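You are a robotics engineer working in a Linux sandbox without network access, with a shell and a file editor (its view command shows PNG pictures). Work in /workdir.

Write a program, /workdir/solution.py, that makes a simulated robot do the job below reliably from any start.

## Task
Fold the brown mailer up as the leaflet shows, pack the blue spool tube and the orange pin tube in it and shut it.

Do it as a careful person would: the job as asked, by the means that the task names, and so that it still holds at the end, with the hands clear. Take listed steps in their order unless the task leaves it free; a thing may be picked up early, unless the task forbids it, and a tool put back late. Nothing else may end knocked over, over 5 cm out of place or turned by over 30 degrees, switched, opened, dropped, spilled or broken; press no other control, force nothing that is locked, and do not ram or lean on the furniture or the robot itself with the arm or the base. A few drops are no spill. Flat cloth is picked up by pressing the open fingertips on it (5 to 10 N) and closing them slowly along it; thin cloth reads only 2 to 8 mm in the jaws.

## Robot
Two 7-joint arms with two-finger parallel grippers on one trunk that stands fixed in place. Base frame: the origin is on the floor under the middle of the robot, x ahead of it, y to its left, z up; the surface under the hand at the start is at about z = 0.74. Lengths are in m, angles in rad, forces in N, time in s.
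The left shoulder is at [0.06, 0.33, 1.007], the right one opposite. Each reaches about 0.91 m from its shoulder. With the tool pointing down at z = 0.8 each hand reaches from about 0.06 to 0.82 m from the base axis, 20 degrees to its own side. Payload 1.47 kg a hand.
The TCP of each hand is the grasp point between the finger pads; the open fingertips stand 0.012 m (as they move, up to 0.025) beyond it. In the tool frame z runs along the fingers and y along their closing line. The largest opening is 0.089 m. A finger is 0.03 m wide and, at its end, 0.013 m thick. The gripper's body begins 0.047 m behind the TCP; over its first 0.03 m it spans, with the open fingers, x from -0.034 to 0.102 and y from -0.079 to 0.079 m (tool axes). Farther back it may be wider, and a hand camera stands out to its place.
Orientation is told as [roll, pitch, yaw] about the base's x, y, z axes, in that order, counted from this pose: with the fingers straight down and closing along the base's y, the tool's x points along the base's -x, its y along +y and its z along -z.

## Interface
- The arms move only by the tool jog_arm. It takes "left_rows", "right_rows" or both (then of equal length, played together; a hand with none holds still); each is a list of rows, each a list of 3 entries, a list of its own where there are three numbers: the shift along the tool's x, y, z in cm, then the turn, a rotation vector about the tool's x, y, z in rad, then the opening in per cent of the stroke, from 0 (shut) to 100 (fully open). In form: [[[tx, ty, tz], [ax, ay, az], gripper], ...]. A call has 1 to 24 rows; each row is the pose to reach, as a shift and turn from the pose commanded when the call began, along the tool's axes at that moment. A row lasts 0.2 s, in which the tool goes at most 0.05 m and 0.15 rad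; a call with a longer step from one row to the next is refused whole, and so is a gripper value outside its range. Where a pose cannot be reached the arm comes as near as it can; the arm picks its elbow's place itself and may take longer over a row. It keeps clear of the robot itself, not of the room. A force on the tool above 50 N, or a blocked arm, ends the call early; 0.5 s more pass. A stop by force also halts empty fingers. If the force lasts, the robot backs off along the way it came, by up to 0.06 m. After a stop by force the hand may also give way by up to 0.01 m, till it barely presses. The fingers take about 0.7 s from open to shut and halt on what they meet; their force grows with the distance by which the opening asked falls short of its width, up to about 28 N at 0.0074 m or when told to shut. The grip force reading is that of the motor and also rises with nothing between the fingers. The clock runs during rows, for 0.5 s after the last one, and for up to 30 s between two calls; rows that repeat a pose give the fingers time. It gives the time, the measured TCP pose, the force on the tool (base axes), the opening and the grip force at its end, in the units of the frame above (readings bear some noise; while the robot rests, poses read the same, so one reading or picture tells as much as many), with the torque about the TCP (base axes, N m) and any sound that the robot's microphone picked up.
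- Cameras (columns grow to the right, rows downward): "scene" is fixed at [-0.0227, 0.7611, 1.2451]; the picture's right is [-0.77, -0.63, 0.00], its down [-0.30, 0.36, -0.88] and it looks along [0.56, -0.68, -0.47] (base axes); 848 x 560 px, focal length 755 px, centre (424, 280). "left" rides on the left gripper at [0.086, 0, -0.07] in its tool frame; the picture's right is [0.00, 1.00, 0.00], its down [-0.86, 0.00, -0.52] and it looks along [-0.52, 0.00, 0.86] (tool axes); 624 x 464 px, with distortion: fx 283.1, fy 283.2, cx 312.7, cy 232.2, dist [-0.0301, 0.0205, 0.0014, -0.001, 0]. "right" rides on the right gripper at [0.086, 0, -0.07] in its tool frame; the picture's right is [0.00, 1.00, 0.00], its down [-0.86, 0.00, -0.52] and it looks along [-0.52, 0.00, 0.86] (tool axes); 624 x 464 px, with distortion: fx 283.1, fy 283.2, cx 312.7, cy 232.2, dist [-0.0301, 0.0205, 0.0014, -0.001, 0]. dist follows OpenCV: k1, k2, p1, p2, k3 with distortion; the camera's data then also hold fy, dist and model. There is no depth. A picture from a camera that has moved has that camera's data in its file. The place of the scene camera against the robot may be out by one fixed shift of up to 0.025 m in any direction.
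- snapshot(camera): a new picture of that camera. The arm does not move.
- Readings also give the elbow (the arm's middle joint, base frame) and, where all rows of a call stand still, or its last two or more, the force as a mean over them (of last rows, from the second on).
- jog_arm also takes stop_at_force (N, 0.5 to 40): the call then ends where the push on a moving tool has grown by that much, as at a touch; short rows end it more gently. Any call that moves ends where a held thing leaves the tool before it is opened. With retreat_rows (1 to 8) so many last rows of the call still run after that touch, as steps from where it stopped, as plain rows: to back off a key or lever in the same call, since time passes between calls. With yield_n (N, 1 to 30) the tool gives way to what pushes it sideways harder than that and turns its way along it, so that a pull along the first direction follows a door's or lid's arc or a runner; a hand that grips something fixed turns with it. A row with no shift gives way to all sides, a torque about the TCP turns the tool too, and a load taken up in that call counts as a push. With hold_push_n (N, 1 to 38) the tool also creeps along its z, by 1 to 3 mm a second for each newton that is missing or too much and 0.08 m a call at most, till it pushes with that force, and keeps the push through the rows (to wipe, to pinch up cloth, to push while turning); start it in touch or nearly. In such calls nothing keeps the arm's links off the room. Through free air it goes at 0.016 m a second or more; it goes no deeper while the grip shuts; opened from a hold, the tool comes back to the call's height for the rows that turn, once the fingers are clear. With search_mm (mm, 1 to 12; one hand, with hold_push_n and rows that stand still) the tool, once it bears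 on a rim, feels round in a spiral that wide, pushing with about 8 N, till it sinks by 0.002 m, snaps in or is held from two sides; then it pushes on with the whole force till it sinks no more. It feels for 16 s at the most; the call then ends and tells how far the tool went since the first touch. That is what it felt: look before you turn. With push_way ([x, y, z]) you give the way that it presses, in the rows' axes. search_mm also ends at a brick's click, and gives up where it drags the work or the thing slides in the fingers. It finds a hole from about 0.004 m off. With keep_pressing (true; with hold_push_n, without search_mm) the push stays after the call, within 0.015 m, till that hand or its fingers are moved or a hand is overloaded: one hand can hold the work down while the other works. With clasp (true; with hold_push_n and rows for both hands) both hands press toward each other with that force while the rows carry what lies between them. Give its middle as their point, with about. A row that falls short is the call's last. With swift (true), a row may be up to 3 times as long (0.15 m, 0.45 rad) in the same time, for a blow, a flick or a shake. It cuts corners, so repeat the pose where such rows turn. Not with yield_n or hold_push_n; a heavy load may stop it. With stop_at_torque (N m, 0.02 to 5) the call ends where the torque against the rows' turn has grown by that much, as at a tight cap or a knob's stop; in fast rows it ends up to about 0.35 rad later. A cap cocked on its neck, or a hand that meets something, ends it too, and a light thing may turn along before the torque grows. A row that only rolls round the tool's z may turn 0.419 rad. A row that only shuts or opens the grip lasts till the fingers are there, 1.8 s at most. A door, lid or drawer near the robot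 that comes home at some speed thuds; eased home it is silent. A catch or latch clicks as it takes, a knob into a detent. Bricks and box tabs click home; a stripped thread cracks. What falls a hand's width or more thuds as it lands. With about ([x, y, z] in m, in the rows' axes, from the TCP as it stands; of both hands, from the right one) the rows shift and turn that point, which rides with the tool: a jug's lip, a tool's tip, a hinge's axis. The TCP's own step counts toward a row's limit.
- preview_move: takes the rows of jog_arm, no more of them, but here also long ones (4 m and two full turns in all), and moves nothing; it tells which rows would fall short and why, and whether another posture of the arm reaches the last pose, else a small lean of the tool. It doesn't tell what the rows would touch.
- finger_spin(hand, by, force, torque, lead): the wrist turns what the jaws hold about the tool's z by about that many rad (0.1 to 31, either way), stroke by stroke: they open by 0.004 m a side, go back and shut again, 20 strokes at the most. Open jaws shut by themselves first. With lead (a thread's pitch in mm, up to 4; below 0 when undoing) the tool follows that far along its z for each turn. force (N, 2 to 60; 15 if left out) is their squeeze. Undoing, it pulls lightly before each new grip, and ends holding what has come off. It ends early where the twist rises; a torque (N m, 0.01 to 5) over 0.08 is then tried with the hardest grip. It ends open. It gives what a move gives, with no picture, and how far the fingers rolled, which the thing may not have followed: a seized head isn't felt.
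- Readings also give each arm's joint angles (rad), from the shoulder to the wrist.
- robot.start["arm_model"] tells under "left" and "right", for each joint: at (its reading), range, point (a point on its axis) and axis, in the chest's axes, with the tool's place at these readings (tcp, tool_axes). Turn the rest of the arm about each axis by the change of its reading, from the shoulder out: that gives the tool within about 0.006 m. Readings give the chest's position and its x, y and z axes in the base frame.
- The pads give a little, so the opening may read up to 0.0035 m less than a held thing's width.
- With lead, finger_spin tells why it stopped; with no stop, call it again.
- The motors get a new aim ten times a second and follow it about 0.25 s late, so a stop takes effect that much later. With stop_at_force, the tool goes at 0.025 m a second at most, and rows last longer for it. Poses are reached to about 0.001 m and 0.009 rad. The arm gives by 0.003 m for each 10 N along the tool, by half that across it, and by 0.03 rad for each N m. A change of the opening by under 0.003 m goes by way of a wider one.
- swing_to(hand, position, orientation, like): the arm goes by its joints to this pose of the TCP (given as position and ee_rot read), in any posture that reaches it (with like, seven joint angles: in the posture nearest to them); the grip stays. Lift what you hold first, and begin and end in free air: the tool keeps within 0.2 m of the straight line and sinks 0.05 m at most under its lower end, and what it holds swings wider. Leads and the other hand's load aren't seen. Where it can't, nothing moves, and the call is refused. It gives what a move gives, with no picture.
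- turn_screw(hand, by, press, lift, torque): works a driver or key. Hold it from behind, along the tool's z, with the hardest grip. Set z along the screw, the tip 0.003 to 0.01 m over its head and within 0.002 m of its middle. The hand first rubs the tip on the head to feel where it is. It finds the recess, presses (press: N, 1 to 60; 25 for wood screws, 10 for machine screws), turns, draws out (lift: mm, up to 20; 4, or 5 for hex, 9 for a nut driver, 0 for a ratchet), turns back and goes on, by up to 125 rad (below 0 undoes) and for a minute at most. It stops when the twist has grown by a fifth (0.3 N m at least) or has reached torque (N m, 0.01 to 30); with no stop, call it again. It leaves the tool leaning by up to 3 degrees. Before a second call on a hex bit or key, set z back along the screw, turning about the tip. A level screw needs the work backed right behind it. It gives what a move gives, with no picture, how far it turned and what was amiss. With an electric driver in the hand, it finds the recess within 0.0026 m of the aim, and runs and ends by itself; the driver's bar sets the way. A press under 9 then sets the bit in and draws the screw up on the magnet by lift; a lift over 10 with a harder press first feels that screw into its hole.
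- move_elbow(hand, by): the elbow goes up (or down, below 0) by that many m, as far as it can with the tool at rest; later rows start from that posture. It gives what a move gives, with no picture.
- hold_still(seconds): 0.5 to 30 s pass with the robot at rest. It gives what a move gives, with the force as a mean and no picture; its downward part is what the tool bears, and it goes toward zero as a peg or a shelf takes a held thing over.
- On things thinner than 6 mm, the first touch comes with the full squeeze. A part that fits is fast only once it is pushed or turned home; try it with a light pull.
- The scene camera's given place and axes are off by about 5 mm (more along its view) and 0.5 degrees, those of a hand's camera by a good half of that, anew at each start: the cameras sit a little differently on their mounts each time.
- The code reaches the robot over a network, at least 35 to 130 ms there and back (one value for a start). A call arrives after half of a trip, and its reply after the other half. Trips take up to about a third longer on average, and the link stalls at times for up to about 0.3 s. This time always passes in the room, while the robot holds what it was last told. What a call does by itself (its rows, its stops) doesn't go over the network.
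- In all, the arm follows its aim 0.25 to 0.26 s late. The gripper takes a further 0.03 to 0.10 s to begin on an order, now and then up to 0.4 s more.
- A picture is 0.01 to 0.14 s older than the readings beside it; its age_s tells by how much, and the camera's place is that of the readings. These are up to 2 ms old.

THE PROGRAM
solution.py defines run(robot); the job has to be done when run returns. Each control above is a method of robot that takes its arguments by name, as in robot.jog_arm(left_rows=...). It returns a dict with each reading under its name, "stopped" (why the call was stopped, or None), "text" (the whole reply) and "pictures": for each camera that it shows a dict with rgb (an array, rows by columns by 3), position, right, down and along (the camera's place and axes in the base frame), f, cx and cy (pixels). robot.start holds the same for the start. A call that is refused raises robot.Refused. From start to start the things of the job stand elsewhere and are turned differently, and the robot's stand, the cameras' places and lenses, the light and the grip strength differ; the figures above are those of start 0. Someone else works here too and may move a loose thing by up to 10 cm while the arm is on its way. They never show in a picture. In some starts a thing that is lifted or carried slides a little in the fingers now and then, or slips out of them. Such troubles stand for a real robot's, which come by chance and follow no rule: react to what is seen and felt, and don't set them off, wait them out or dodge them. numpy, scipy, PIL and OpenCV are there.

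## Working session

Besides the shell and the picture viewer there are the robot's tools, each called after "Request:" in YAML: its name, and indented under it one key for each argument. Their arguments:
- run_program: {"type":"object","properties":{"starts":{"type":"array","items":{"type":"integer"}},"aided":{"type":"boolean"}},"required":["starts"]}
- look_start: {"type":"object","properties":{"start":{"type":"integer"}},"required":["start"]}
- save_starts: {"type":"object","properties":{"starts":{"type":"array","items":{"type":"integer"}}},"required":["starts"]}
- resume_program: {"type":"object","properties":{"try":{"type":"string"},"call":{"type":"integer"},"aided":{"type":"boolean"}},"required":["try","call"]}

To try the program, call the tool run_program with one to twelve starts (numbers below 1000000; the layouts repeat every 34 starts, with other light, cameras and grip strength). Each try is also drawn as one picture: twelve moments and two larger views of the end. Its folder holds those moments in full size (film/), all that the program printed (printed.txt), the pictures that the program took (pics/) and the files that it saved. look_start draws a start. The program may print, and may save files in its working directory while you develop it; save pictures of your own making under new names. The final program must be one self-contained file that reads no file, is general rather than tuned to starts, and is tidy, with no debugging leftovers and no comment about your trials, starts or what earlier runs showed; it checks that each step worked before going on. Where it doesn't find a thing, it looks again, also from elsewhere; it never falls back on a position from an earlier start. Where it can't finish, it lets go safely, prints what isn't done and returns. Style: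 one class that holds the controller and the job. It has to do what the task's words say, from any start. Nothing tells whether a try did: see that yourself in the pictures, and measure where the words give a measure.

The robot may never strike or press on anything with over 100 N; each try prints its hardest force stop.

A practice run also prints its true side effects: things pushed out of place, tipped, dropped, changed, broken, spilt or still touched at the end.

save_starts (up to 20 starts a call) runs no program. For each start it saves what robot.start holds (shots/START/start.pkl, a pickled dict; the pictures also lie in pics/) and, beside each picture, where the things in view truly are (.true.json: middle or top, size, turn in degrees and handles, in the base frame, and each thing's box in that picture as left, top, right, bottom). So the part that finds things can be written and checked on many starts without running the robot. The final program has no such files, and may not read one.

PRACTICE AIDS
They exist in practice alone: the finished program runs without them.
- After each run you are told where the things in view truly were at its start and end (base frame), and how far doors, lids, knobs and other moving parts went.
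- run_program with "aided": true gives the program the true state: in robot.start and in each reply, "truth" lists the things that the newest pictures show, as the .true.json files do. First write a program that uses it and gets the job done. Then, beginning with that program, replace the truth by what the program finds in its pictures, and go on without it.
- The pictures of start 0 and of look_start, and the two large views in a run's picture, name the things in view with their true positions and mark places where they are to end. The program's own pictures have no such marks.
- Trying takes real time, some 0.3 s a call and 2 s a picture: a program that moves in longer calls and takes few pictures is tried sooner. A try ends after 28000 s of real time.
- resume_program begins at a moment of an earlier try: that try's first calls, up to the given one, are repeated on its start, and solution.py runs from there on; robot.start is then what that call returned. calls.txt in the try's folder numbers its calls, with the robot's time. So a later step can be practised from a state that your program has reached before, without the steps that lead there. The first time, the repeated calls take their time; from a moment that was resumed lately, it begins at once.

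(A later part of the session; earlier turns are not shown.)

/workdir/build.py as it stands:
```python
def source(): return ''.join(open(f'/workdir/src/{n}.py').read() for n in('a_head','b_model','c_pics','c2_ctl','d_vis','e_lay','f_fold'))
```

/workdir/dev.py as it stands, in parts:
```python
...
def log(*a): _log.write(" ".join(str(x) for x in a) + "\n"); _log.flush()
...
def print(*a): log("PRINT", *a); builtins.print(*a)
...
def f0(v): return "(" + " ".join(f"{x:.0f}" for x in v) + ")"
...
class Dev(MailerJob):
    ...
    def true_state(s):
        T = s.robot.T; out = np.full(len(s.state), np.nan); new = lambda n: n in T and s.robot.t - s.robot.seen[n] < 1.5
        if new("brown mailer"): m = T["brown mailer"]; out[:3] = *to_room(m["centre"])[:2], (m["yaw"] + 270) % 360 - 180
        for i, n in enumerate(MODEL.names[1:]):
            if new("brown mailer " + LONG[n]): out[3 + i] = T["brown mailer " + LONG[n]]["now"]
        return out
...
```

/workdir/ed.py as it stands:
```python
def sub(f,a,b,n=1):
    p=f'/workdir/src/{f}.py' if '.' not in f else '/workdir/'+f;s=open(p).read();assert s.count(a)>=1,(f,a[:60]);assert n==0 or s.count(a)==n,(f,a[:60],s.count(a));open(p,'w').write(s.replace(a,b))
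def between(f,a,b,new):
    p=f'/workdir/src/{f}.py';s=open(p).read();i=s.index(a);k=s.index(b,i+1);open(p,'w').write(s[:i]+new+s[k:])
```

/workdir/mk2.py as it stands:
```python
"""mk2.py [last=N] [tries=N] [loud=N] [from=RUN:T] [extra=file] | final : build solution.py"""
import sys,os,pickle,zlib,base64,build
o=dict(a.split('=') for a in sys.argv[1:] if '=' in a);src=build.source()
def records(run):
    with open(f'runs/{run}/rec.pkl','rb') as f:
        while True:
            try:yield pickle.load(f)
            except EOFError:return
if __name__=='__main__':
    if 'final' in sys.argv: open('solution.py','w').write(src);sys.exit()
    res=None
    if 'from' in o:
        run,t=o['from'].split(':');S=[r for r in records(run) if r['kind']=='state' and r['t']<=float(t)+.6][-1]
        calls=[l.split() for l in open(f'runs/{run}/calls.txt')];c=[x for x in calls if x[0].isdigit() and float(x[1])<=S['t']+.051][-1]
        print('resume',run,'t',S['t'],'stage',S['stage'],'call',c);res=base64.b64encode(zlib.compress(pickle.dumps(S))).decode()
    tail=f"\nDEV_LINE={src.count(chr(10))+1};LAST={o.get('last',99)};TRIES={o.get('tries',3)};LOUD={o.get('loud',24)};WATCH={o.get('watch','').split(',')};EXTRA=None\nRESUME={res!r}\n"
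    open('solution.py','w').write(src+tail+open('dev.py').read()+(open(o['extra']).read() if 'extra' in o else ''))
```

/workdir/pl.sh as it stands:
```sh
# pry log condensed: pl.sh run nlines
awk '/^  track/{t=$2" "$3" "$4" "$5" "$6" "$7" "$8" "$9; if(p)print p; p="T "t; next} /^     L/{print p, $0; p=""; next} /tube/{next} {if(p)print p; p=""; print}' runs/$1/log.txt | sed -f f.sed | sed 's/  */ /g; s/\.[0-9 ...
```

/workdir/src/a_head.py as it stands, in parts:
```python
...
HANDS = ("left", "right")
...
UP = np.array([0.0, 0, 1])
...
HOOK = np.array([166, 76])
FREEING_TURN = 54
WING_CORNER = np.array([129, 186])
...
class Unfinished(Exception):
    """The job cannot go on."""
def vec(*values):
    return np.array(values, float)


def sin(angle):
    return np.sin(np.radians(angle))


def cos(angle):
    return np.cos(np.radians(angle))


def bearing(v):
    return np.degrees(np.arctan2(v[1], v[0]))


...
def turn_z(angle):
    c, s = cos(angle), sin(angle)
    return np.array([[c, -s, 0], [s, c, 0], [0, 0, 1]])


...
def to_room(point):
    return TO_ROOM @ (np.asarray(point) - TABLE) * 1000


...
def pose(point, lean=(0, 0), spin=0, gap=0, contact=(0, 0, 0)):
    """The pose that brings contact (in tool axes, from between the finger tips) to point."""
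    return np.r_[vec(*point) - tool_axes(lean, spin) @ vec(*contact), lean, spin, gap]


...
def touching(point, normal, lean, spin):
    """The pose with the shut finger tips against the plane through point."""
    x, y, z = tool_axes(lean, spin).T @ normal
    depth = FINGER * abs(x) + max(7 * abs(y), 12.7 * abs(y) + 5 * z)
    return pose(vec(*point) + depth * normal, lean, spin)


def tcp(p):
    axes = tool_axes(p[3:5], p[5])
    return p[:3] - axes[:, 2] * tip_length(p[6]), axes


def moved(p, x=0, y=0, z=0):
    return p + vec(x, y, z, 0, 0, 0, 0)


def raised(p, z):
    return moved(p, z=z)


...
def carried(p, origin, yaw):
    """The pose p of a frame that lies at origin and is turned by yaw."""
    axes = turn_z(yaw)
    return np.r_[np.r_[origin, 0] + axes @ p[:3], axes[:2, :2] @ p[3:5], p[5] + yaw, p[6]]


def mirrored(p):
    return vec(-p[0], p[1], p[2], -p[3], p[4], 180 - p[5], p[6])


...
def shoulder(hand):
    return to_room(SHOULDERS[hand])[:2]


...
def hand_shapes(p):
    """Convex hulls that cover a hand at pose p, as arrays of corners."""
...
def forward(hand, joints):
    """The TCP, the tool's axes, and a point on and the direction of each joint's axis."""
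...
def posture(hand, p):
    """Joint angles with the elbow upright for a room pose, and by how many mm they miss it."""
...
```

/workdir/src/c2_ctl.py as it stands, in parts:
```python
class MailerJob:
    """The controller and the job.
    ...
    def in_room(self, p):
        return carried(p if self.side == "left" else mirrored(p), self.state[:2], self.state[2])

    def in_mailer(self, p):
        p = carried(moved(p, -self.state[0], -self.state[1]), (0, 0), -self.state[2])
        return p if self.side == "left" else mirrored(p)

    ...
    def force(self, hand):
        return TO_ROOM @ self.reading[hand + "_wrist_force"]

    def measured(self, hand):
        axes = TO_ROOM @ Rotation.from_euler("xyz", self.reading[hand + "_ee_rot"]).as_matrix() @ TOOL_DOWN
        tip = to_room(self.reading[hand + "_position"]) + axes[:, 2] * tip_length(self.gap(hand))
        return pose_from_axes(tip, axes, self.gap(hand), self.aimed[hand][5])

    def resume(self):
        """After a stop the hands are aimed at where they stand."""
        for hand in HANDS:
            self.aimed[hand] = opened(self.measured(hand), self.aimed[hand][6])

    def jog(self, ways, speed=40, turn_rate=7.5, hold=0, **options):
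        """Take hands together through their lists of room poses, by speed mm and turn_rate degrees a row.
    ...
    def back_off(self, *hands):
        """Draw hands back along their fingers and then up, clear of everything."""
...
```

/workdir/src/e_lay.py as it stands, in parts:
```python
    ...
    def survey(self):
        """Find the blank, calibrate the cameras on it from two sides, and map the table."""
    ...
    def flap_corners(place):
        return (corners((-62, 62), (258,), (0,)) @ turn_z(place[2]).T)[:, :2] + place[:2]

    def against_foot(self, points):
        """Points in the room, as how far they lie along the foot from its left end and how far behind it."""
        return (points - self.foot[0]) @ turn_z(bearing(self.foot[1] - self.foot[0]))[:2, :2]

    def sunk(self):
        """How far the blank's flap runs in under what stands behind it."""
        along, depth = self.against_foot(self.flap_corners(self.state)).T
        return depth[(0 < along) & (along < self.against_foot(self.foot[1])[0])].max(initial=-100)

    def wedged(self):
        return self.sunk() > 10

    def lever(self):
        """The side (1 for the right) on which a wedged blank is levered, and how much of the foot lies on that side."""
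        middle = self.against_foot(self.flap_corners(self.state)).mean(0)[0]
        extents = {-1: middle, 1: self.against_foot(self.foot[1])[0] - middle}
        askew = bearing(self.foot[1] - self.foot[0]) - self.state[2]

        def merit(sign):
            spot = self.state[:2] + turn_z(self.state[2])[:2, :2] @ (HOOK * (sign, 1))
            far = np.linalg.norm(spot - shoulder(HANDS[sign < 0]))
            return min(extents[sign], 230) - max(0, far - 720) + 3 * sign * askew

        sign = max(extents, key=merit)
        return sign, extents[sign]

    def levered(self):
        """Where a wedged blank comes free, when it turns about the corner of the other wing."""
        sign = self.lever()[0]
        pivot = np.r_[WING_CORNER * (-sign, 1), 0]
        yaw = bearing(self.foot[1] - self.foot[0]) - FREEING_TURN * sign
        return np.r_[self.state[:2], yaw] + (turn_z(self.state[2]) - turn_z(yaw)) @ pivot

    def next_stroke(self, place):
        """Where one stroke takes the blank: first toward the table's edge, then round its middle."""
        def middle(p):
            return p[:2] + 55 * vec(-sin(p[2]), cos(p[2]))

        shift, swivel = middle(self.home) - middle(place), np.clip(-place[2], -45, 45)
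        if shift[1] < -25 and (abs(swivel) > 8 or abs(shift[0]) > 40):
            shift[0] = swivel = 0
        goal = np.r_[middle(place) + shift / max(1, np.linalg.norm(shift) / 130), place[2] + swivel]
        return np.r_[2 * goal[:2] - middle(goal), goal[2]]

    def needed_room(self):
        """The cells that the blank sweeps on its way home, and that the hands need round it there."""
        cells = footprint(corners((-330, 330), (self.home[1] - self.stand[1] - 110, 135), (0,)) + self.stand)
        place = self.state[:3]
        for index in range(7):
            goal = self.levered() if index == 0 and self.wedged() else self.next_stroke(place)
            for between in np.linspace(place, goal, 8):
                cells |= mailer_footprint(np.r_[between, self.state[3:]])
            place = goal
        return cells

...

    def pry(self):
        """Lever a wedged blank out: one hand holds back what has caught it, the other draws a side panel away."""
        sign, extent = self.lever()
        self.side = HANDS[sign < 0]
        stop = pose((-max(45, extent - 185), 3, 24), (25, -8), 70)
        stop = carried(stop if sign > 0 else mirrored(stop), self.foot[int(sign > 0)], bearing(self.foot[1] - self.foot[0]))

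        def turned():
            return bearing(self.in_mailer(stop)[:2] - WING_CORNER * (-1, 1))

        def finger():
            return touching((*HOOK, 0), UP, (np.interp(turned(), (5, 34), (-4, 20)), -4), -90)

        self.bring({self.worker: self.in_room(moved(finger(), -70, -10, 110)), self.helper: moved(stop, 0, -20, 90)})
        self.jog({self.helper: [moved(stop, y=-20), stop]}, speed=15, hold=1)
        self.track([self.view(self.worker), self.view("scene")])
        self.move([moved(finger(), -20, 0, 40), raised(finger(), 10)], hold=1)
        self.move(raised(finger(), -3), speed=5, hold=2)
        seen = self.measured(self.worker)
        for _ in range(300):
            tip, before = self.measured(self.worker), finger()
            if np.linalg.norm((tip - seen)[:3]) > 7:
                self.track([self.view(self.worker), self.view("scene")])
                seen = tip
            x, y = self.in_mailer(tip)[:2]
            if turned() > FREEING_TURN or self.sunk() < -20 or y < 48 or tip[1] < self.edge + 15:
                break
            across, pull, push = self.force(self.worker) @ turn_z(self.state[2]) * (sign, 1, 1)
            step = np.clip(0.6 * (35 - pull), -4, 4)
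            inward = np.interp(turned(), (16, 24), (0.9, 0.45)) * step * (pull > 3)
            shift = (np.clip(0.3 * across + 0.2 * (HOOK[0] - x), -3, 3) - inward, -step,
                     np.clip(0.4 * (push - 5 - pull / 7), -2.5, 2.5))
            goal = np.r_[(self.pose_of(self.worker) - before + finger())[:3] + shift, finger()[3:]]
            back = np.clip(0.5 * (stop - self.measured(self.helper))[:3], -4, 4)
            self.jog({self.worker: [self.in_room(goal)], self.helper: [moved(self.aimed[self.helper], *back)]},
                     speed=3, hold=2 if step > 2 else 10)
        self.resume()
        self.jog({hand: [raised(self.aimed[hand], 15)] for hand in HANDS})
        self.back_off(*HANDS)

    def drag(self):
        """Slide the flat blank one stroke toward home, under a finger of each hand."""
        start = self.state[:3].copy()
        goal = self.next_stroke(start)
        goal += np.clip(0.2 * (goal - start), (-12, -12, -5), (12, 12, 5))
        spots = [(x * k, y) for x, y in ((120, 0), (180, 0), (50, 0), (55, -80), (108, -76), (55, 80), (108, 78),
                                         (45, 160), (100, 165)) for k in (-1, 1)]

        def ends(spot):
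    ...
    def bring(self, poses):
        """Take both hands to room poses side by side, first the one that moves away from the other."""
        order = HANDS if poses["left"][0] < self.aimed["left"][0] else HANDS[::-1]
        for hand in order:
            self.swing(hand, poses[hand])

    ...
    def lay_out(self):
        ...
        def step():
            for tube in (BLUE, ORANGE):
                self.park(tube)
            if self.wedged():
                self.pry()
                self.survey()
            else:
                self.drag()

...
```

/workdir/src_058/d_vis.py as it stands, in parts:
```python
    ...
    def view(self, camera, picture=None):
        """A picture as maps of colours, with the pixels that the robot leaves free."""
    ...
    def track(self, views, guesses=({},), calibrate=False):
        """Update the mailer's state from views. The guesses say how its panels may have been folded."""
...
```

```bash
cd /workdir; cat > t30.py <<'EOF'
import build,geo
exec(build.source())
n=vec(0,cos(35),-sin(35))
res=[]
for lx in (20,28,36):
  for ly in (-8,-12,-16,-20):
    for spin in (30,45,60,75,90,105):
      for z in (24,):
        p=pose((170,210+3,z),(lx,ly),spin)
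        b=[((s-(0,210,0))@n).max() for s in hand_shapes(p)]
        board=max(b[3],b[6])-max(b[:3]+[b[5],b[8]])
        f=touching((166,78,0),UP,(-4,-4),-90)
        hh=geo.hh((*tcp(f),0),(*tcp(p),0))[0]
        e=[posture('right',carried(p,st[:2],st[2]))[1] for st in ((-92,465,-3),(50,530,7),(-104,492,-10))]
        res.append((min(board,hh),lx,ly,spin,z,round(board),round(hh),np.round(e)))
for r in sorted(res,key=lambda r:-r[0])[:16]: print(r)
EOF
python3 t30.py
```

```text
(np.float64(11.9955710215674), 36, -20, 90, 24, 12, 13, array([0., 0., 0.]))
(np.float64(10.666387486168034), 20, -12, 105, 24, 11, 17, array([0., 0., 0.]))
(np.float64(10.394140596908713), 36, -20, 105, 24, 11, 10, array([0., 0., 0.]))
(np.float64(10.188577332314946), 20, -8, 30, 24, 10, 18, array([0., 0., 0.]))
(np.float64(9.81346538429327), 28, -16, 105, 24, 18, 10, array([0., 0., 0.]))
(np.float64(9.383510758815987), 28, -20, 90, 24, 17, 9, array([0., 0., 0.]))
(np.float64(9.365501724483579), 20, -12, 30, 24, 16, 9, array([0., 0., 0.]))
(np.float64(8.758618827309824), 28, -12, 105, 24, 9, 17, array([0., 0., 0.]))
(np.float64(8.704448958399503), 20, -16, 105, 24, 20, 9, array([0., 0., 0.]))
(np.float64(8.693750278630986), 28, -16, 90, 24, 9, 14, array([0., 0., 0.]))
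(np.float64(8.677089245425654), 36, -16, 105, 24, 9, 13, array([0., 0., 0.]))
(np.float64(6.4578643226329575), 28, -16, 30, 24, 12, 6, array([0., 0., 0.]))
(np.float64(6.4431622772328065), 28, -12, 30, 24, 6, 13, array([0., 0., 0.]))
(np.float64(6.2939499217415795), 36, -20, 30, 24, 6, 11, array([0., 0., 0.]))
(np.float64(5.820289522404643), 20, -12, 45, 24, 7, 6, array([0., 0., 0.]))
(np.float64(5.62556240677626), 36, -12, 105, 24, 6, 18, array([0., 0., 0.]))
```

```bash
cd /workdir
cat > /tmp/e1.py <<'EOF'
from ed import *
between('e_lay','    def levered','    def next_stroke','''    def levered(self, angle):
        """Where a wedged blank lies when levered to this angle: it turns about its flap, then about the other wing."""
        sign, along = self.lever()[0], bearing(self.foot[1] - self.foot[0])
        pivot, yaw = vec(0, 258 - max(self.sunk(), 25), 0), along - sign * angle
        place = np.r_[self.state[:2], yaw] + (turn_z(self.state[2]) - turn_z(yaw)) @ pivot
        wing = place[:2] + turn_z(yaw)[:2, :2] @ (WING_CORNER * (-sign, 1))
        return place - max(0, self.against_foot(wing)[1]) * turn_z(along)[:, 1]

''')
sub('e_lay',"self.levered() if","self.levered(FREEING_TURN) if")
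sub('e_lay',"        askew = bearing(self.foot[1] - self.foot[0]) - self.state[2]\n","")
sub('e_lay',"3 * sign * askew","3 * sign * self.askew()")
sub('e_lay',"    def sunk(self)",'''    def askew(self):
        return bearing(self.foot[1] - self.foot[0]) - self.state[2]

    def sunk(self)''')
between('e_lay','    def pry','    def drag','''    def pry(self):
        """Lever a wedged blank out: one hand holds back what has caught it, the other draws a side panel away."""
        sign, extent = self.lever()
        self.side = HANDS[sign < 0]
        stop = pose((-max(45, extent - 185), 3, 24), (20, -12), 105)
        stop = carried(stop if sign > 0 else mirrored(stop), self.foot[int(sign > 0)], bearing(self.foot[1] - self.foot[0]))

        def finger(angle, y=62):
            place = self.levered(angle)
            far = np.linalg.norm(place[:2] + turn_z(place[2])[:2, :2] @ (HOOK * (sign, 1)) - shoulder(self.worker))
            p = touching((HOOK[0], y, 0), UP, (min(np.interp(angle, (0, 30), (-4, 20)), (690 - far) / 3.2), -3), -90)
            return carried(p if sign > 0 else mirrored(p), place[:2], place[2])

        above = moved(self.in_mailer(finger(sign * self.askew())), -70, 0, 110)
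        self.bring({self.worker: self.in_room(above), self.helper: moved(stop, 0, -20, 90)})
        self.jog({self.helper: [moved(stop, y=-20), stop]}, speed=15, hold=1)
        self.track([self.view(self.worker), self.view("scene")])
        angle, depth = sign * self.askew(), 7
        self.jog({self.worker: [raised(finger(angle), 40), raised(finger(angle, HOOK[1]), 10)]}, hold=1)
        self.jog({self.worker: [raised(finger(angle, HOOK[1]), -depth)]}, speed=5, hold=1)
        for _ in range(200):
            _, pull, push = self.force(self.worker) @ turn_z(self.levered(angle)[2]) * 1
            if angle - pull / 6 > FREEING_TURN or self.measured(self.worker)[2] > finger(angle)[2] + 2.3:
                break
            step = np.clip((37 - pull) / 7, -1, 4)
            angle += step
            depth = np.clip(depth + 0.3 * (13 - push), 4, 14)
            back = np.clip(0.8 * (stop - self.measured(self.helper))[:3], -10, 10)
            self.jog({self.worker: [raised(finger(angle), -depth)], self.helper: [moved(self.aimed[self.helper], *back)]},
                     speed=6, hold=0 if step > 0.7 else 10)
        self.resume()
        self.jog({hand: [raised(self.aimed[hand], 15)] for hand in HANDS})
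        self.back_off(*HANDS)

''')
sub('e_lay',"""            if self.wedged():
                self.pry()""","""            if self.wedged():
                self.survey()
                self.pry()""")
sub('e_lay',"turn_z(self.levered(angle)[2]) * 1","turn_z(self.levered(angle)[2])")
EOF
PYTHONPATH=. python3 /tmp/e1.py
cat > x7.py <<'EOF'

def _leaf(s, tag=""):
    L = s.robot.T.get("leaflet"); t = s.true_state()
    if not L: return log("     no leaflet")
    c = to_room(L["centre"]); a = L["yaw"] + 90
    foot = c[:2] + turn_z(a)[:2, :2] @ (0, -96.5); rel = turn_z(-t[2])[:2, :2] @ (foot - t[:2]); y = rel[1] - rel[0] * np.tan(np.radians(a - t[2]))
    log(f"   t{s.robot.t:.0f} {tag} B", f0(t[:3]), "L", f0(np.r_[c[:2], a]), "foot %.0f rel %.0f" % (y, a - t[2]), "old" * (s.robot.t - s.robot.seen["leaflet"] > .1),
        *(f"{h[0]}F{f0(s.force(h) @ turn_z(t[2]))} {f0((s.measured(h)[:3] - np.r_[t[:2], 0]) @ turn_z(t[2]))}" for h in (s.worker, s.helper)))
_jog = Dev.jog
def _j(s, ways, *a, **k):
    f = sys._getframe(1)
    try: _jog(s, ways, *a, **k)
    finally:
        if f.f_code.co_name == "pry" and "push" in f.f_locals and s.robot.t > getattr(s, "tl", 0) + (2.5 if f.f_locals.get("step", 9) > .7 else 9):
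            s.tl = s.robot.t; s.robot.snapshot(camera="scene"); _leaf(s, "a%.0f d%.0f" % (f.f_locals["angle"], f.f_locals["depth"]))
Dev.jog = _j
_pry = Dev.pry
def _p(s):
    s.n = getattr(s, "n", 0) + 1
    if s.n > 2: raise Unfinished("enough")
    log("PRY", s.lever(), f0(s.foot.ravel()), "sunk %.0f" % s.sunk()); _leaf(s); _pry(s)
Dev.pry = _p
EOF
python3 mk2.py last=1 extra=x7.py loud=45; cat > t31.py <<'EOF'
import sys,build
exec(build.source())
from mk2 import records
np.set_printoptions(precision=0,suppress=True,linewidth=200)
for run in sys.argv[1:]:
    d=[r for r in records(run) if r['kind']=='state' and r['d'].get('foot') is not None][-1]['d']
    j=MailerJob.__new__(MailerJob); j.__dict__.update(d); print(run,j.state[:3],j.sunk(),j.askew(),j.lever())
    for a in (j.askew(),10,20,30,40,54,60):
        p=j.levered(a); print('  ',round(a),p,j.against_foot(j.flap_corners(p))[:,1], p[:2]+turn_z(p[2])[:2,:2]@(166,62))
EOF
python3 t31.py 060_start0 060_start14
```

```text
060_start0 [-55. 448.   6.] 36.928038990338514 -8.614932956993133 (1, np.float64(268.6977296646656))
   -9 [-55. 448.   6.] [18. 37.] [104. 527.]
   10 [-126.  452.  -12.] [38. 17.] [ 49. 477.]
   20 [-163.  461.  -22.] [45.  2.] [ 14. 455.]
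   30 [-198.  456.  -32.] [ 29. -33.] [-25. 419.]
   40 [-230.  458.  -42.] [ 12. -68.] [-65. 391.]
   54 [-266.  471.  -56.] [ -12. -112.] [-122.  367.]
   60 [-278.  480.  -62.] [ -22. -129.] [-146.  362.]
060_start14 [ 51. 506.   7.] 37.31283307329743 -4.076597815028071 (1, np.float64(265.61584036664004))
   -4 [ 51. 506.   7.] [28. 37.] [207. 589.]
   10 [ -3. 506.  -7.] [43. 22.] [169. 548.]
   20 [-41. 506. -17.] [45.  2.] [136. 518.]
   30 [-75. 498. -27.] [ 29. -33.] [101. 478.]
   40 [-107.  496.  -37.] [ 12. -68.] [ 63. 446.]
   54 [-144.  506.  -51.] [ -12. -112.] [  9. 416.]
   60 [-157.  514.  -57.] [ -22. -129.] [-14. 409.]
```

Request:
run_program:
  starts: [0,14,22]
  aided: true

```text
start 0: the program ran to its end; ended at 170 s after 102 calls; force stops 0; side effects: none; picture: runs/061_start0/film.png
truly, at the start (base frame, m): brown mailer middle [0.44, 0.126, 0.742], turned -102.0 degrees; blue spool tube middle [0.382, 0.394, 0.753], turned 134.0 degrees; brown mailer inside top [0.444, 0.125, 0.743], turned -102.0 degrees; orange pin tube middle [0.481, -0.125, 0.753], turned 177.0 degrees; brown mailer left inner wall middle [0.478, 0.305, 0.742], turned to 0.1 degrees (shut 90.0, open 0.0); brown mailer left wall top middle [0.471, 0.273, 0.742], turned to -0.2 degrees (shut 90.0, open 0.0); brown mailer right inner wall middle [0.403, -0.053, 0.742], turned to 0.1 degrees (shut 90.0, open 0.0); brown mailer left outer wall middle [0.464, 0.241, 0.742], turned to -0.4 degrees (shut 90.0, open 0.0); brown mailer right wall top middle [0.409, -0.022, 0.742], turned to 0.1 degrees (shut 90.0, open 0.0); brown mailer right back ear middle [0.496, 0.004, 0.742], turned to 0.8 degrees (shut 90.0, open 0.0); brown mailer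 right outer wall middle [0.416, 0.01, 0.741], turned to 0.4 degrees (shut 90.0, open 0.0); brown mailer left front ear middle [0.384, 0.247, 0.742], turned to -0.0 degrees (shut 90.0, open 0.0); brown mailer left back ear middle [0.54, 0.215, 0.742], turned to -0.0 degrees (shut 90.0, open 0.0); brown mailer right lid wing middle [0.577, -0.004, 0.742], turned to 0.5 degrees (shut 90.0, open 0.0); brown mailer right front ear middle [0.34, 0.037, 0.742], turned to 0.6 degrees (shut 90.0, open 0.0); brown mailer back wall middle [0.52, 0.109, 0.742], turned to -0.0 degrees (shut 90.0, open 0.0)
truly, at the end (base frame, m): brown mailer middle [0.47, 0.087, 0.742], turned -92.0 degrees; blue spool tube middle [0.432, 0.47, 0.753], turned -180.0 degrees; brown mailer inside top [0.474, 0.087, 0.743], turned -92.0 degrees; orange pin tube middle [0.659, -0.24, 0.753], turned 179.0 degrees; brown mailer left wall top middle [0.476, 0.238, 0.742], turned to -0.1 degrees (shut 90.0, open 0.0); brown mailer right wall top middle [0.464, -0.064, 0.741], turned to -0.1 degrees (shut 90.0, open 0.0); brown mailer left inner wall middle [0.477, 0.27, 0.742], turned to 0.2 degrees (shut 90.0, open 0.0); brown mailer left outer wall middle [0.475, 0.205, 0.742], turned to -0.0 degrees (shut 90.0, open 0.0); brown mailer right outer wall middle [0.465, -0.031, 0.741], turned to -0.1 degrees (shut 90.0, open 0.0); brown mailer right inner wall middle [0.462, -0.096, 0.741], turned to 0.2 degrees (shut 90.0, open 0.0); brown mailer right back ear middle [0.545, -0.024, 0.742], turned to 0.6 degrees (shut 90.0, open 0.0); brown mailer left back ear middle [0.554, 0.191, 0.742], turned to -0.0 degrees (shut 90.0, open 0.0); brown mailer left front ear middle [0.395, 0.197, 0.742], turned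 to 0.1 degrees (shut 90.0, open 0.0); brown mailer right front ear middle [0.386, -0.017, 0.742], turned to 0.4 degrees (shut 90.0, open 0.0); brown mailer right lid wing middle [0.626, -0.018, 0.743], turned to 0.4 degrees (shut 90.0, open 0.0); brown mailer left lid wing middle [0.634, 0.179, 0.743], turned to -0.0 degrees (shut 90.0, open 0.0)
truly, parts that move: brown mailer left inner wall turns from 90 (shut) to 0 (open) degrees: 0.1 at the start, 0.1 to 0.3 on the way, 0.2 at the end; brown mailer left wall top turns from 90 (shut) to 0 (open) degrees: -0.2 at the start, -0.3 to 0.1 on the way, -0.1 at the end; brown mailer right inner wall turns from 90 (shut) to 0 (open) degrees: 0.1 at the start, 0 to 0.2 on the way, 0.2 at the end; brown mailer left outer wall turns from 90 (shut) to 0 (open) degrees: -0.4 at the start, -0.6 to 0.2 on the way, -0 at the end; brown mailer right wall top turns from 90 (shut) to 0 (open) degrees: 0.1 at the start, -0.1 to 0.1 on the way, -0.1 at the end; brown mailer right back ear turns from 90 (shut) to 0 (open) degrees: 0.8 at the start, 0.6 to 0.8 on the way, 0.6 at the end; brown mailer right outer wall turns from 90 (shut) to 0 (open) degrees: 0.4 at the start, -0.1 to 0.5 on the way, -0.1 at the end; brown mailer left front ear turns from 90 (shut) to 0 (open) degrees: -0 at the start, -0 to 0.1 on the way, 0.1 at the end
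Stopped: enough. Not done: lay out the blank.

start 14: the program ran to its end; ended at 251 s after 171 calls; force stops 1, the hardest at 51 N; side effects: none; picture: runs/061_start14/film.png
truly, at the start (base frame, m): brown mailer middle [0.492, -0.027, 0.742], turned -88.0 degrees; blue spool tube middle [0.482, 0.264, 0.753], turned 66.0 degrees; brown mailer inside top [0.496, -0.027, 0.744], turned -88.0 degrees; orange pin tube middle [0.416, -0.441, 0.753], turned 117.0 degrees; brown mailer left inner wall middle [0.485, 0.155, 0.742], turned to 0.1 degrees (shut 90.0, open 0.0); brown mailer left wall top middle [0.487, 0.123, 0.742], turned to 0.1 degrees (shut 90.0, open 0.0); brown mailer left front ear middle [0.409, 0.077, 0.742], turned to 1.2 degrees (shut 90.0, open 0.0); brown mailer left outer wall middle [0.488, 0.09, 0.742], turned to 0.8 degrees (shut 90.0, open 0.0); brown mailer left back ear middle [0.568, 0.083, 0.742], turned to 0.6 degrees (shut 90.0, open 0.0); brown mailer front wall middle [0.412, -0.031, 0.742], turned to -0.0 degrees (shut 90.0, open 0.0); brown mailer left lid wing middle [0.649, 0.077, 0.742], turned to 0.6 degrees (shut 90.0, open 0.0); brown mailer back wall middle [0.574, -0.024, 0.742], turned to -0.0 degrees (shut 90.0, open 0.0); brown mailer right front ear middle [0.417, -0.138, 0.743], turned to -0.0 degrees (shut 90.0, open 0.0); brown mailer right inner wall middle [0.5, -0.21, 0.744], turned to -0.0 degrees (shut 90.0, open 0.0); brown mailer right wall top middle [0.498, -0.178, 0.743], turned to -0.1 degrees (shut 90.0, open 0.0); brown mailer right outer wall middle [0.497, -0.145, 0.743], turned to -0.4 degrees (shut 90.0, open 0.0)
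truly, at the end (base frame, m): brown mailer middle [0.479, 0.126, 0.742], turned -118.0 degrees; blue spool tube middle [0.478, 0.425, 0.753], turned -180.0 degrees; brown mailer inside top [0.483, 0.124, 0.744], turned -118.0 degrees; orange pin tube middle [0.416, -0.441, 0.753], turned 117.0 degrees; brown mailer left front ear middle [0.459, 0.258, 0.742], turned to 1.0 degrees (shut 90.0, open 0.0); brown mailer right back ear middle [0.499, -0.007, 0.743], turned to -0.0 degrees (shut 90.0, open 0.0); brown mailer left outer wall middle [0.535, 0.23, 0.742], turned to 0.5 degrees (shut 90.0, open 0.0); brown mailer left wall top middle [0.55, 0.259, 0.742], turned to 0.1 degrees (shut 90.0, open 0.0); brown mailer right outer wall middle [0.424, 0.022, 0.742], turned to -1.7 degrees (shut 90.0, open 0.0); brown mailer right wall top middle [0.408, -0.007, 0.742], turned to 0.9 degrees (shut 90.0, open 0.0); brown mailer left inner wall middle [0.565, 0.287, 0.742], turned to 0.0 degrees (shut 90.0, open 0.0); brown mailer right inner wall middle [0.393, -0.036, 0.742], turned to 0.5 degrees (shut 90.0, open 0.0); brown mailer right lid wing middle [0.575, -0.037, 0.744], turned to -0.0 degrees (shut 90.0, open 0.0); brown mailer front wall middle [0.408, 0.164, 0.742], turned to 0.3 degrees (shut 90.0, open 0.0); brown mailer back wall middle [0.551, 0.087, 0.742], turned to 0.5 degrees (shut 90.0, open 0.0); brown mailer left back ear middle [0.6, 0.183, 0.742], turned to 0.6 degrees (shut 90.0, open 0.0)
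truly, parts that move: brown mailer left inner wall turns from 90 (shut) to 0 (open) degrees: 0.1 at the start, 0 to 0.1 on the way, 0 at the end; brown mailer left wall top turns from 90 (shut) to 0 (open) degrees: 0.1 at the start, 0.1 to 0.1 on the way, 0.1 at the end; brown mailer left front ear turns from 90 (shut) to 0 (open) degrees: 1.2 at the start, 1 to 1.2 on the way, 1 at the end; brown mailer left outer wall turns from 90 (shut) to 0 (open) degrees: 0.8 at the start, 0.3 to 0.8 on the way, 0.5 at the end; brown mailer left back ear turns from 90 (shut) to 0 (open) degrees: 0.6 at the start, 0.6 to 0.6 on the way, 0.6 at the end; brown mailer front wall turns from 90 (shut) to 0 (open) degrees: -0 at the start, -0 to 0.3 on the way, 0.3 at the end; brown mailer left lid wing turns from 90 (shut) to 0 (open) degrees: 0.6 at the start, -0.1 to 0.6 on the way, -0 at the end; brown mailer back wall turns from 90 (shut) to 0 (open) degrees: -0 at the start, -0.2 to 0.5 on the way, 0.5 at the end
Stopped: enough. Not done: lay out the blank.

start 22: the program ran to its end; ended at 162 s after 102 calls; force stops 0; side effects: none; picture: runs/061_start22/film.png
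truly, at the start (base frame, m): brown mailer middle [0.474, 0.183, 0.742], turned -119.0 degrees; blue spool tube middle [0.413, 0.409, 0.753], turned -59.0 degrees; brown mailer inside top [0.477, 0.181, 0.744], turned -119.0 degrees; orange pin tube middle [0.483, -0.335, 0.753], turned -20.0 degrees; brown mailer right back ear middle [0.491, 0.051, 0.742], turned to 0.9 degrees (shut 90.0, open 0.0); brown mailer right lid wing middle [0.566, 0.019, 0.742], turned to 0.6 degrees (shut 90.0, open 0.0); brown mailer right inner wall middle [0.385, 0.023, 0.742], turned to 0.1 degrees (shut 90.0, open 0.0); brown mailer right wall top middle [0.4, 0.051, 0.742], turned to 0.1 degrees (shut 90.0, open 0.0); brown mailer right outer wall middle [0.416, 0.08, 0.742], turned to 0.7 degrees (shut 90.0, open 0.0); brown mailer back wall middle [0.545, 0.144, 0.742], turned to -0.0 degrees (shut 90.0, open 0.0); brown mailer lid middle [0.614, 0.105, 0.743], turned to 0.2 degrees (shut 90.0, open 0.0); brown mailer right front ear middle [0.352, 0.128, 0.742], turned to 0.8 degrees (shut 90.0, open 0.0); brown mailer tuck flap middle [0.68, 0.069, 0.744], turned to 1.7 degrees (shut 90.0, open 0.0); brown mailer front wall middle [0.403, 0.222, 0.742], turned to -0.0 degrees (shut 90.0, open 0.0); leaflet middle [0.782, 0.045, 0.873], turned -101.0 degrees; brown mailer left front ear middle [0.456, 0.316, 0.743], turned to -0.0 degrees (shut 90.0, open 0.0)
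truly, at the end (base frame, m): brown mailer middle [0.494, 0.104, 0.742], turned -99.0 degrees; blue spool tube middle [0.478, 0.484, 0.753], turned 0.0 degrees; brown mailer inside top [0.498, 0.103, 0.743], turned -99.0 degrees; orange pin tube middle [0.482, -0.346, 0.753], turned 0.0 degrees; brown mailer right wall top middle [0.469, -0.045, 0.742], turned to -0.1 degrees (shut 90.0, open 0.0); brown mailer left wall top middle [0.518, 0.253, 0.741], turned to -0.1 degrees (shut 90.0, open 0.0); brown mailer right outer wall middle [0.475, -0.013, 0.742], turned to 0.0 degrees (shut 90.0, open 0.0); brown mailer right inner wall middle [0.464, -0.077, 0.742], turned to 0.2 degrees (shut 90.0, open 0.0); brown mailer left outer wall middle [0.513, 0.22, 0.742], turned to -0.0 degrees (shut 90.0, open 0.0); brown mailer left inner wall middle [0.523, 0.284, 0.741], turned to 0.2 degrees (shut 90.0, open 0.0); brown mailer right back ear middle [0.555, -0.015, 0.742], turned to 0.6 degrees (shut 90.0, open 0.0); brown mailer left front ear middle [0.433, 0.223, 0.742], turned to 0.1 degrees (shut 90.0, open 0.0); brown mailer right front ear middle [0.398, 0.011, 0.742], turned to 0.4 degrees (shut 90.0, open 0.0); brown mailer left back ear middle [0.59, 0.197, 0.742], turned to 0.0 degrees (shut 90.0, open 0.0); brown mailer right lid wing middle [0.636, -0.019, 0.743], turned to 0.8 degrees (shut 90.0, open 0.0); brown mailer back wall middle [0.574, 0.091, 0.742], turned to 0.3 degrees (shut 90.0, open 0.0)
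truly, parts that move: brown mailer right back ear turns from 90 (shut) to 0 (open) degrees: 0.9 at the start, 0.6 to 1.1 on the way, 0.6 at the end; brown mailer right lid wing turns from 90 (shut) to 0 (open) degrees: 0.6 at the start, 0.6 to 1 on the way, 0.8 at the end; brown mailer right inner wall turns from 90 (shut) to 0 (open) degrees: 0.1 at the start, -0 to 0.2 on the way, 0.2 at the end; brown mailer right wall top turns from 90 (shut) to 0 (open) degrees: 0.1 at the start, -0.1 to 0.2 on the way, -0.1 at the end; brown mailer right outer wall turns from 90 (shut) to 0 (open) degrees: 0.7 at the start, -0.2 to 0.9 on the way, 0 at the end; brown mailer back wall turns from 90 (shut) to 0 (open) degrees: -0 at the start, -0.1 to 0.4 on the way, 0.3 at the end; brown mailer lid turns from 90 (shut) to 0 (open) degrees: 0.2 at the start, 0.2 to 0.9 on the way, 0.7 at the end; brown mailer right front ear turns from 90 (shut) to 0 (open) degrees: 0.8 at the start, 0.4 to 1 on the way, 0.4 at the end
Stopped: enough. Not done: lay out the blank.
```

```bash
cd /workdir; for s in 0 14 22; do echo "#### $s"; sh pl.sh 061_start$s 60; done
```

```text
#### 0
== 0 find the things t=0 real=0
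 survey 20 (-124 453 -11) err(0 -1 0) sh0.93
 edge 297 sides [-655. 485.] home [-40. 375 0. ] mounts (-0 1 -0 0 -0 0) (-0 0 -1 -0 0 0) (-14 -0 6 0 0 0)
== 1 lay out the blank t=20 real=32
> park l 20
> park l 43
> lay_out l 64
 survey 84 (-98 460 -4) err(-0 -1 0) sh0.93
 edge 297 sides [-655. 485.] home [-40. 375 0. ] mounts (-1 2 -0 0 -0 0) (-0 0 -2 -0 0 0) (-15 -1 7 0 0 0)
PRY (1, np.float64(251.61604198547812)) (-245 688 170 650) sunk 46
 t84 B (-98 462 -5) L (-32 764 -5) foot 210 rel 0 old lF(0 1 0) (-152 5 220) rF(-0 -0 0) (147 31 221)
T 95 (-92 465 -3) err(-0 -0 -0) sh0.86
 97 pry:1036 lF(-1 0 -0) g0 rF(-1 -1 0) g0 left hand out of reach, approached as far as the arm can: row 3 (row 3: the arm would meet the other arm; short by 0.01 m and 0 rad)
 SETBACK out of reach
 99 back_off:696 lF(0 0 1) g0 rF(0 -1 1) g0 left hand out of reach, approached as far as the arm can: row 4 (row 4: the arm would meet the other arm; short by 0.006 m and 0 ra
 100 back_off:696 lF(-1 -1 0) g0 rF(-0 0 0) g0 left hand out of reach, approached as far as the arm can: row 3 (row 3: the arm would meet the other arm; short by 0.011 m and 0
 101 back_off:696 lF(1 -0 -0) g0 rF(1 0 0) g0 left hand out of reach, approached as far as the arm can: row 3 (row 3: the arm would meet the other arm; short by 0.011 m and 0 
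T 104 (-91 465 -3) err(0 -0 -0) sh0.81
> lay_out l 104
 survey 123 (-91 464 -3) err(0 -1 -0) sh0.92
 edge 297 sides [-655. 485.] home [-40. 375 0. ] mounts (-0 1 -0 0 -0 0) (-0 0 -2 -0 0 0) (-15 -1 7 0 0 0)
PRY (1, np.float64(254.1010230234577)) (-245 686 175 661) sunk 46
 t123 B (-92 466 -3) L (-33 769 -3) foot 209 rel 0 old lF(-0 -0 -1) (-150 6 220) rF(-1 1 1) (149 22 220)
T 134 (-87 468 -2) err(-0 -1 -0) sh0.85
 136 pry:1036 lF(-0 0 -0) g0 rF(-0 0 0) g0 left hand out of reach, approached as far as the arm can: row 3 (row 3: the arm would meet the other arm; short by 0.011 m and 0 rad
 SETBACK out of reach
 138 back_off:696 lF(-0 -0 -0) g0 rF(-0 1 1) g0 left hand out of reach, approached as far as the arm can: row 5 (row 5: the arm would meet the other arm; short by 0.009 m and 
 139 back_off:696 lF(-0 1 0) g0 rF(-1 -0 0) g0 left hand out of reach, approached as far as the arm can: row 3 (row 3: the arm would meet the other arm; short by 0.012 m and 0
 140 back_off:696 lF(1 0 -0) g0 rF(0 1 -0) g0 left hand out of reach, approached as far as the arm can: row 3 (row 3: the arm would meet the other arm; short by 0.011 m and 0 
T 144 (-86 468 -2) err(0 -1 -0) sh0.81
> lay_out l 144
 survey 163 (-86 468 -2) err(0 -1 -0) sh0.93
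 edge 292 sides [-650. 485.] home [-40. 370 0. ] mounts (-0 1 -0 0 -0 0) (-0 0 -2 -0 0 0) (-15 -1 7 0 0 0)
PRINT Stopped: enough. Not done: lay out the blank.
== end t=170 real=241
#### 14
== 0 find the things t=0 real=0
 survey 14 (28 492 2) err(1 0 0) tilt1 sh0.93
 edge 347 sides [-565. 625.] home [-40. 412. 0.] mounts (-0 1 3 -0 -0 -0) (-0 -0 2 0 -0 0) (-8 2 -10 -0 -0 0)
== 1 lay out the blank t=14 real=19
> park l 14
> lay_out l 39
 survey 58 (28 492 2) err(1 0 0) tilt1 sh0.93
 edge 347 sides [-565. 625.] home [-40. 412. 0.] mounts (-0 2 2 -0 -0 -0) (-0 -0 3 0 -0 0) (-8 2 -10 -0 -0 0)
PRY (1, np.float64(270.5673165915845)) (-130 721 290 745) sunk 22
 no leaflet
T 69 (35 496 3) err(1 -0 -0) tilt1
 t75 a4 d8 B (29 496 3) L (67 831 4) foot 235 rel 1 lF(4 12 4) (160 64 3) rF(-2 -8 6) (186 235 24)
 t78 a11 d14 B (2 503 -1) L (62 836 1) foot 236 rel 2 lF(9 34 2) (160 64 2) rF(-14 -34 12) (189 240 24)
 t87 a13 d14 B (-8 509 -5) L (74 842 0) foot 237 rel 5 lF(9 33 4) (160 62 2) rF(-6 -30 12) (194 253 24)
 t91 a15 d14 B (-16 508 -7) L (73 842 0) foot 239 rel 7 lF(6 33 3) (159 64 2) rF(-4 -30 11) (191 260 24)
 t94 a16 d14 B (-22 509 -8) L (72 842 0) foot 239 rel 8 lF(6 32 3) (160 63 2) rF(-1 -33 12) (192 263 24)
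 t98 a18 d14 B (-29 509 -9) L (71 842 0) foot 239 rel 9 lF(5 35 4) (161 62 3) rF(-1 -31 13) (193 268 24)
 t102 a20 d14 B (-34 508 -10) L (70 842 0) foot 241 rel 10 lF(5 32 5) (160 63 3) rF(-1 -29 11) (193 273 24)
 t106 a21 d14 B (-42 508 -12) L (69 841 0) foot 242 rel 12 lF(3 35 3) (160 63 3) rF(-2 -31 14) (190 280 24)
 t110 a23 d14 B (-47 506 -13) L (69 840 0) foot 244 rel 13 lF(3 35 5) (161 63 3) rF(-1 -32 13) (191 287 24)
 t113 a24 d14 B (-51 505 -14) L (70 840 1) foot 245 rel 15 lF(3 36 4) (161 62 4) rF(-2 -31 14) (191 293 24)
 t117 a25 d14 B (-56 503 -16) L (70 839 1) foot 248 rel 17 lF(2 36 5) (160 64 4) rF(2 -30 15) (185 304 24)
 t121 a27 d14 B (-63 498 -17) L (67 836 2) foot 250 rel 19 lF(1 32 6) (160 63 4) rF(2 -26 15) (184 313 25)
 t126 a30 d14 B (-75 493 -19) L (63 832 3) foot 253 rel 22 lF(0 32 8) (161 62 4) rF(4 -27 16) (181 326 25)
 t130 a33 d14 B (-85 491 -22) L (64 831 5) foot 257 rel 27 lF(0 33 8) (161 63 4) rF(2 -25 16) (173 344 24)
 t134 a36 d14 B (-95 486 -24) L (62 826 6) foot 260 rel 30 lF(-0 28 9) (161 62 5) rF(2 -21 16) (169 356 25)
 t137 a40 d14 B (-107 486 -27) L (60 824 6) foot 265 rel 33 lF(0 37 7) (161 63 5) rF(7 -31 22) (160 369 24)
 t141 a41 d14 B (-110 485 -28) L (60 825 6) foot 270 rel 34 lF(-1 38 5) (160 64 5) rF(8 -35 23) (155 374 24)
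 t145 a42 d14 B (-113 485 -28) L (59 825 6) foot 270 rel 34 lF(0 39 4) (162 62 4) rF(6 -35 22) (157 376 24)
 t148 a42 d14 B (-116 484 -29) L (59 825 7) foot 273 rel 36 lF(-0 36 5) (161 63 4) rF(4 -34 23) (153 382 24)
 t152 a43 d14 B (-116 488 -29) L (62 829 7) foot 272 rel 36 lF(0 11 20) (164 45 5) rF(-1 -23 17) (160 385 23)
 t155 a51 d11 B (-117 488 -30) L (62 830 7) foot 277 rel 37 lF(6 9 18) (152 16 6) rF(2 -5 9) (156 389 22)
 survey 177 (-115 487 -29) err(1 -1 0) sh0.95
 edge 347 sides [-565. 625.] home [-40. 412. 0.] mounts (-0 2 2 -0 -0 -0) (-0 -1 2 -0 -0 0) (-7 0 -13 -0 -0 0)
T 177 (-115 487 -29) err(1 -1 0) sh0.95
> lay_out l 177
 survey 200 (-115 487 -29) err(1 -1 0) sh0.96
 edge 347 sides [-565. 630.] home [-40. 412. 0.] mounts (-0 2 2 -0 -0 -0) (-0 -1 2 -0 -0 0) (-7 0 -13 -0 -0 0)
PRY (1, np.float64(281.8823758537464)) (-135 710 290 761) sunk 21
 t200 B (-117 489 -30) L (62 830 7) foot 276 rel 37 old lF(-0 1 0) (-128 -77 220) rF(1 -0 -0) (132 73 220)
T 211 (-109 490 -28) err(2 -0 -0) sh0.93
 t217 a39 d7 B (-123 486 -29) L (52 830 7) foot 276 rel 36 lF(-1 16 4) (171 63 4) rF(2 -12 6) (144 380 26)
 220 pry:1046 lF(2 4 -0) g0 rF(2 -5 5) g0 row 4 (right hand): 51 N 
 SETBACK row 4 (right hand): 51 N 
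T 227 (-124 478 -28) err(1 -0 -0) sh0.93
> lay_out l 227
 survey 245 (-124 478 -28) err(1 -0 -0) sh0.96
 edge 347 sides [-565. 625.] home [-40. 412. 0.] mounts (-0 2 2 -0 -0 -0) (-0 -1 2 -0 -0 0) (-7 1 -13 -0 -0 0)
PRINT Stopped: enough. Not done: lay out the blank.
== end t=251 real=290
#### 22
== 0 find the things t=0 real=0
 survey 14 (-183 481 -29) err(-0 0 0) tilt1 sh0.93
 edge 347 sides [-615. 590.] home [-40. 400. 0.] mounts (-0 1 1 -0 0 -0) (0 1 -0 0 -0 -0) (7 -0 -1 0 -0 0)
== 1 lay out the blank t=14 real=26
> park l 14
> park l 38
> lay_out l 58
 survey 78 (-123 483 -13) err(-0 1 0) sh0.92
 edge 347 sides [-620. 580.] home [-40. 395. 0.] mounts (-1 2 0 -0 0 -0) (0 1 -1 0 -0 -0) (5 -4 -1 0 0 0)
PRY (1, np.float64(211.15501058545564)) (-265 732 135 647) sunk 46
 t78 B (-123 482 -14) L (-45 782 -11) foot 213 rel 3 old lF(0 1 -0) (-142 -36 220) rF(1 0 0) (149 36 219)
T 89 (-111 489 -10) err(-1 0 0) sh0.86
 91 pry:1036 lF(-0 -0 -1) g0 rF(-1 -0 -0) g0 left hand out of reach, approached as far as the arm can: row 3 (row 3: the arm would meet the other arm; short by 0.015 m and 0 r
 SETBACK out of reach
 92 back_off:696 lF(0 -0 -1) g0 rF(1 0 0) g0 left hand out of reach, approached as far as the arm can: row 3 (row 3: the arm would meet the other arm; short by 0.012 m and 0 r
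 94 back_off:696 lF(-1 -0 0) g0 rF(0 -0 -0) g0 left hand out of reach, approached as far as the arm can: row 3 (row 3: the arm would meet the other arm; short by 0.011 m and 0
 95 back_off:696 lF(-0 0 0) g0 rF(-0 0 -1) g0 left hand out of reach, approached as far as the arm can: row 3 (row 3: the arm would meet the other arm; short by 0.013 m and 0 
T 98 (-110 490 -10) err(-0 1 0) sh0.80
> lay_out l 98
 survey 117 (-110 489 -10) err(-0 0 0) sh0.91
 edge 347 sides [-620. 580.] home [-40. 412. 0.] mounts (-1 2 0 -0 -0 -0) (0 1 -1 0 -0 -0) (5 -4 -0 0 0 0)
PRY (1, np.float64(204.84320219451695)) (-270 735 130 659) sunk 47
 t117 B (-110 489 -11) L (-50 789 -11) foot 209 rel 0 old lF(0 -0 -0) (-148 -30 220) rF(-0 -0 1) (146 27 220)
T 128 (-105 494 -9) err(-1 0 -0) sh0.84
 130 pry:1036 lF(1 -1 0) g0 rF(0 -0 0) g0 left hand out of reach, approached as far as the arm can: row 3 (row 3: the arm would meet the other arm; short by 0.032 m and 0 rad)
 SETBACK out of reach
 131 back_off:696 lF(1 0 -0) g0 rF(0 0 0) g0 left hand out of reach, approached as far as the arm can: row 3 (row 3: the arm would meet the other arm; short by 0.013 m and 0 r
 132 back_off:696 lF(-1 0 -0) g0 rF(0 -0 -1) g0 left hand out of reach, approached as far as the arm can: row 3 (row 3: the arm would meet the other arm; short by 0.012 m and 
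 133 back_off:696 lF(0 0 -0) g0 rF(-0 -1 0) g0 left hand out of reach, approached as far as the arm can: row 3 (row 3: the arm would meet the other arm; short by 0.012 m and 0
T 137 (-104 494 -9) err(-0 0 -0) sh0.80
> lay_out l 137
 survey 155 (-104 494 -9) err(-0 0 -0) sh0.92
 edge 347 sides [-620. 580.] home [-40. 412. 0.] mounts (-1 2 0 -0 0 -0) (0 1 -1 0 -0 -0) (5 -4 -0 0 0 0)
PRINT Stopped: enough. Not done: lay out the blank.
== end t=162 real=228
```

```bash
cd /workdir; cat > t32.py <<'EOF'
import sys,build,glob
exec(build.source())
from mk2 import records
np.set_printoptions(precision=0,suppress=True,linewidth=200)
def segd(a,b,c,d):
    u=np.linspace(0,1,30)[:,None];return 1000*np.linalg.norm((a+(b-a)*u)[:,None]-(c+(d-c)*u)[None],axis=2).min()
def chain(h,q):
    tip,tool,P,_=forward(h,q); return [P[3],P[4],P[6],tip-0.15*tool[:,2],tip-0.05*tool[:,2]]
def table(ql,qr):
    A,B=chain('left',ql),chain('right',qr)
    return np.array([[segd(A[i],A[i+1],B[k],B[k+1]) for k in range(4)] for i in range(4)])
if __name__=='__main__':
  for run in sys.argv[1:]:
    best=None
    for r in records(run):
        if r['kind']!='call' or 'left_joint angles' not in r['r']: continue
        T=table(r['r']['left_joint angles'],r['r']['right_joint angles'])
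        if 'meet the other' in r['r']['text']: print(run,'MEET',r['r']['t'],T.ravel())
        elif best is None or T[:3,:3].min()<best[:3,:3].min(): best=T
    print(run,'best ok',best.ravel())
EOF
python3 t32.py 061_start0 061_start22 060_start0 060_start22 061_start14 053_start22
```

```text
061_start0 MEET 97.1 [198. 201. 267. 267. 129. 125. 156. 156. 129. 125. 156. 156. 129. 125. 148. 142.]
061_start0 MEET 98.7 [200. 207. 278. 278. 125. 124. 162. 162. 125. 124. 162. 162. 125. 124. 147. 143.]
061_start0 MEET 99.9 [200. 207. 277. 277. 125. 124. 162. 162. 125. 124. 162. 162. 125. 124. 148. 143.]
061_start0 MEET 101.2 [200. 207. 277. 277. 125. 124. 162. 162. 125. 124. 162. 162. 125. 124. 148. 143.]
061_start0 MEET 136.4 [200. 206. 273. 273. 132. 129. 162. 162. 132. 129. 162. 162. 132. 129. 154. 148.]
061_start0 MEET 138.0 [206. 215. 287. 287. 128. 128. 171. 171. 128. 128. 171. 171. 128. 127. 152. 148.]
061_start0 MEET 139.2 [206. 215. 287. 287. 128. 128. 170. 170. 128. 128. 170. 170. 128. 128. 152. 148.]
061_start0 MEET 140.4 [206. 215. 287. 287. 128. 128. 170. 170. 128. 128. 170. 170. 128. 128. 152. 148.]
061_start0 best ok [211. 211. 254. 254. 169. 151. 158. 156. 169. 151. 158. 156. 169. 151. 158. 144.]
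061_start22 MEET 91.2 [197. 199. 259. 259. 129. 122. 147. 147. 129. 122. 147. 147. 129. 122. 138. 135.]
061_start22 MEET 92.3 [197. 199. 260. 260. 128. 121. 147. 147. 128. 121. 147. 147. 128. 121. 138. 135.]
061_start22 MEET 93.5 [197. 199. 260. 260. 128. 121. 147. 147. 128. 121. 147. 147. 128. 121. 138. 134.]
061_start22 MEET 94.7 [197. 199. 260. 260. 128. 121. 147. 147. 128. 121. 147. 147. 128. 121. 138. 134.]
061_start22 MEET 129.9 [202. 206. 270. 270. 130. 126. 155. 155. 130. 126. 155. 155. 130. 125. 143. 139.]
061_start22 MEET 131.1 [201. 204. 269. 269. 128. 124. 154. 154. 128. 124. 154. 154. 128. 124. 141. 138.]
061_start22 MEET 132.3 [201. 204. 269. 269. 128. 124. 154. 154. 128. 124. 154. 154. 128. 124. 141. 138.]
061_start22 MEET 133.4 [201. 204. 269. 269. 128. 124. 154. 154. 128. 124. 154. 154. 128. 124. 141. 138.]
061_start22 best ok [205. 205. 236. 236. 174. 145. 147. 143. 174. 144. 147. 143. 174. 144. 147. 134.]
060_start0 best ok [168. 174. 241. 241. 141. 128. 142. 140. 142. 128. 142. 140. 142. 128. 141. 122.]
060_start22 best ok [186. 187. 246. 246. 144. 130. 143. 142. 144. 130. 143. 142. 144. 130. 142. 125.]
061_start14 best ok [219. 233. 289. 289. 165. 161. 183. 182. 165. 161. 183. 182. 165. 161. 179. 162.]
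053_start22 MEET 46.3 [234. 139. 139. 138. 237. 133. 133. 122. 277. 157. 157. 128. 277. 157. 157. 128.]
053_start22 best ok [277. 196. 196. 196. 277. 185. 185. 182. 302. 193. 193. 185. 302. 193. 193. 180.]
```

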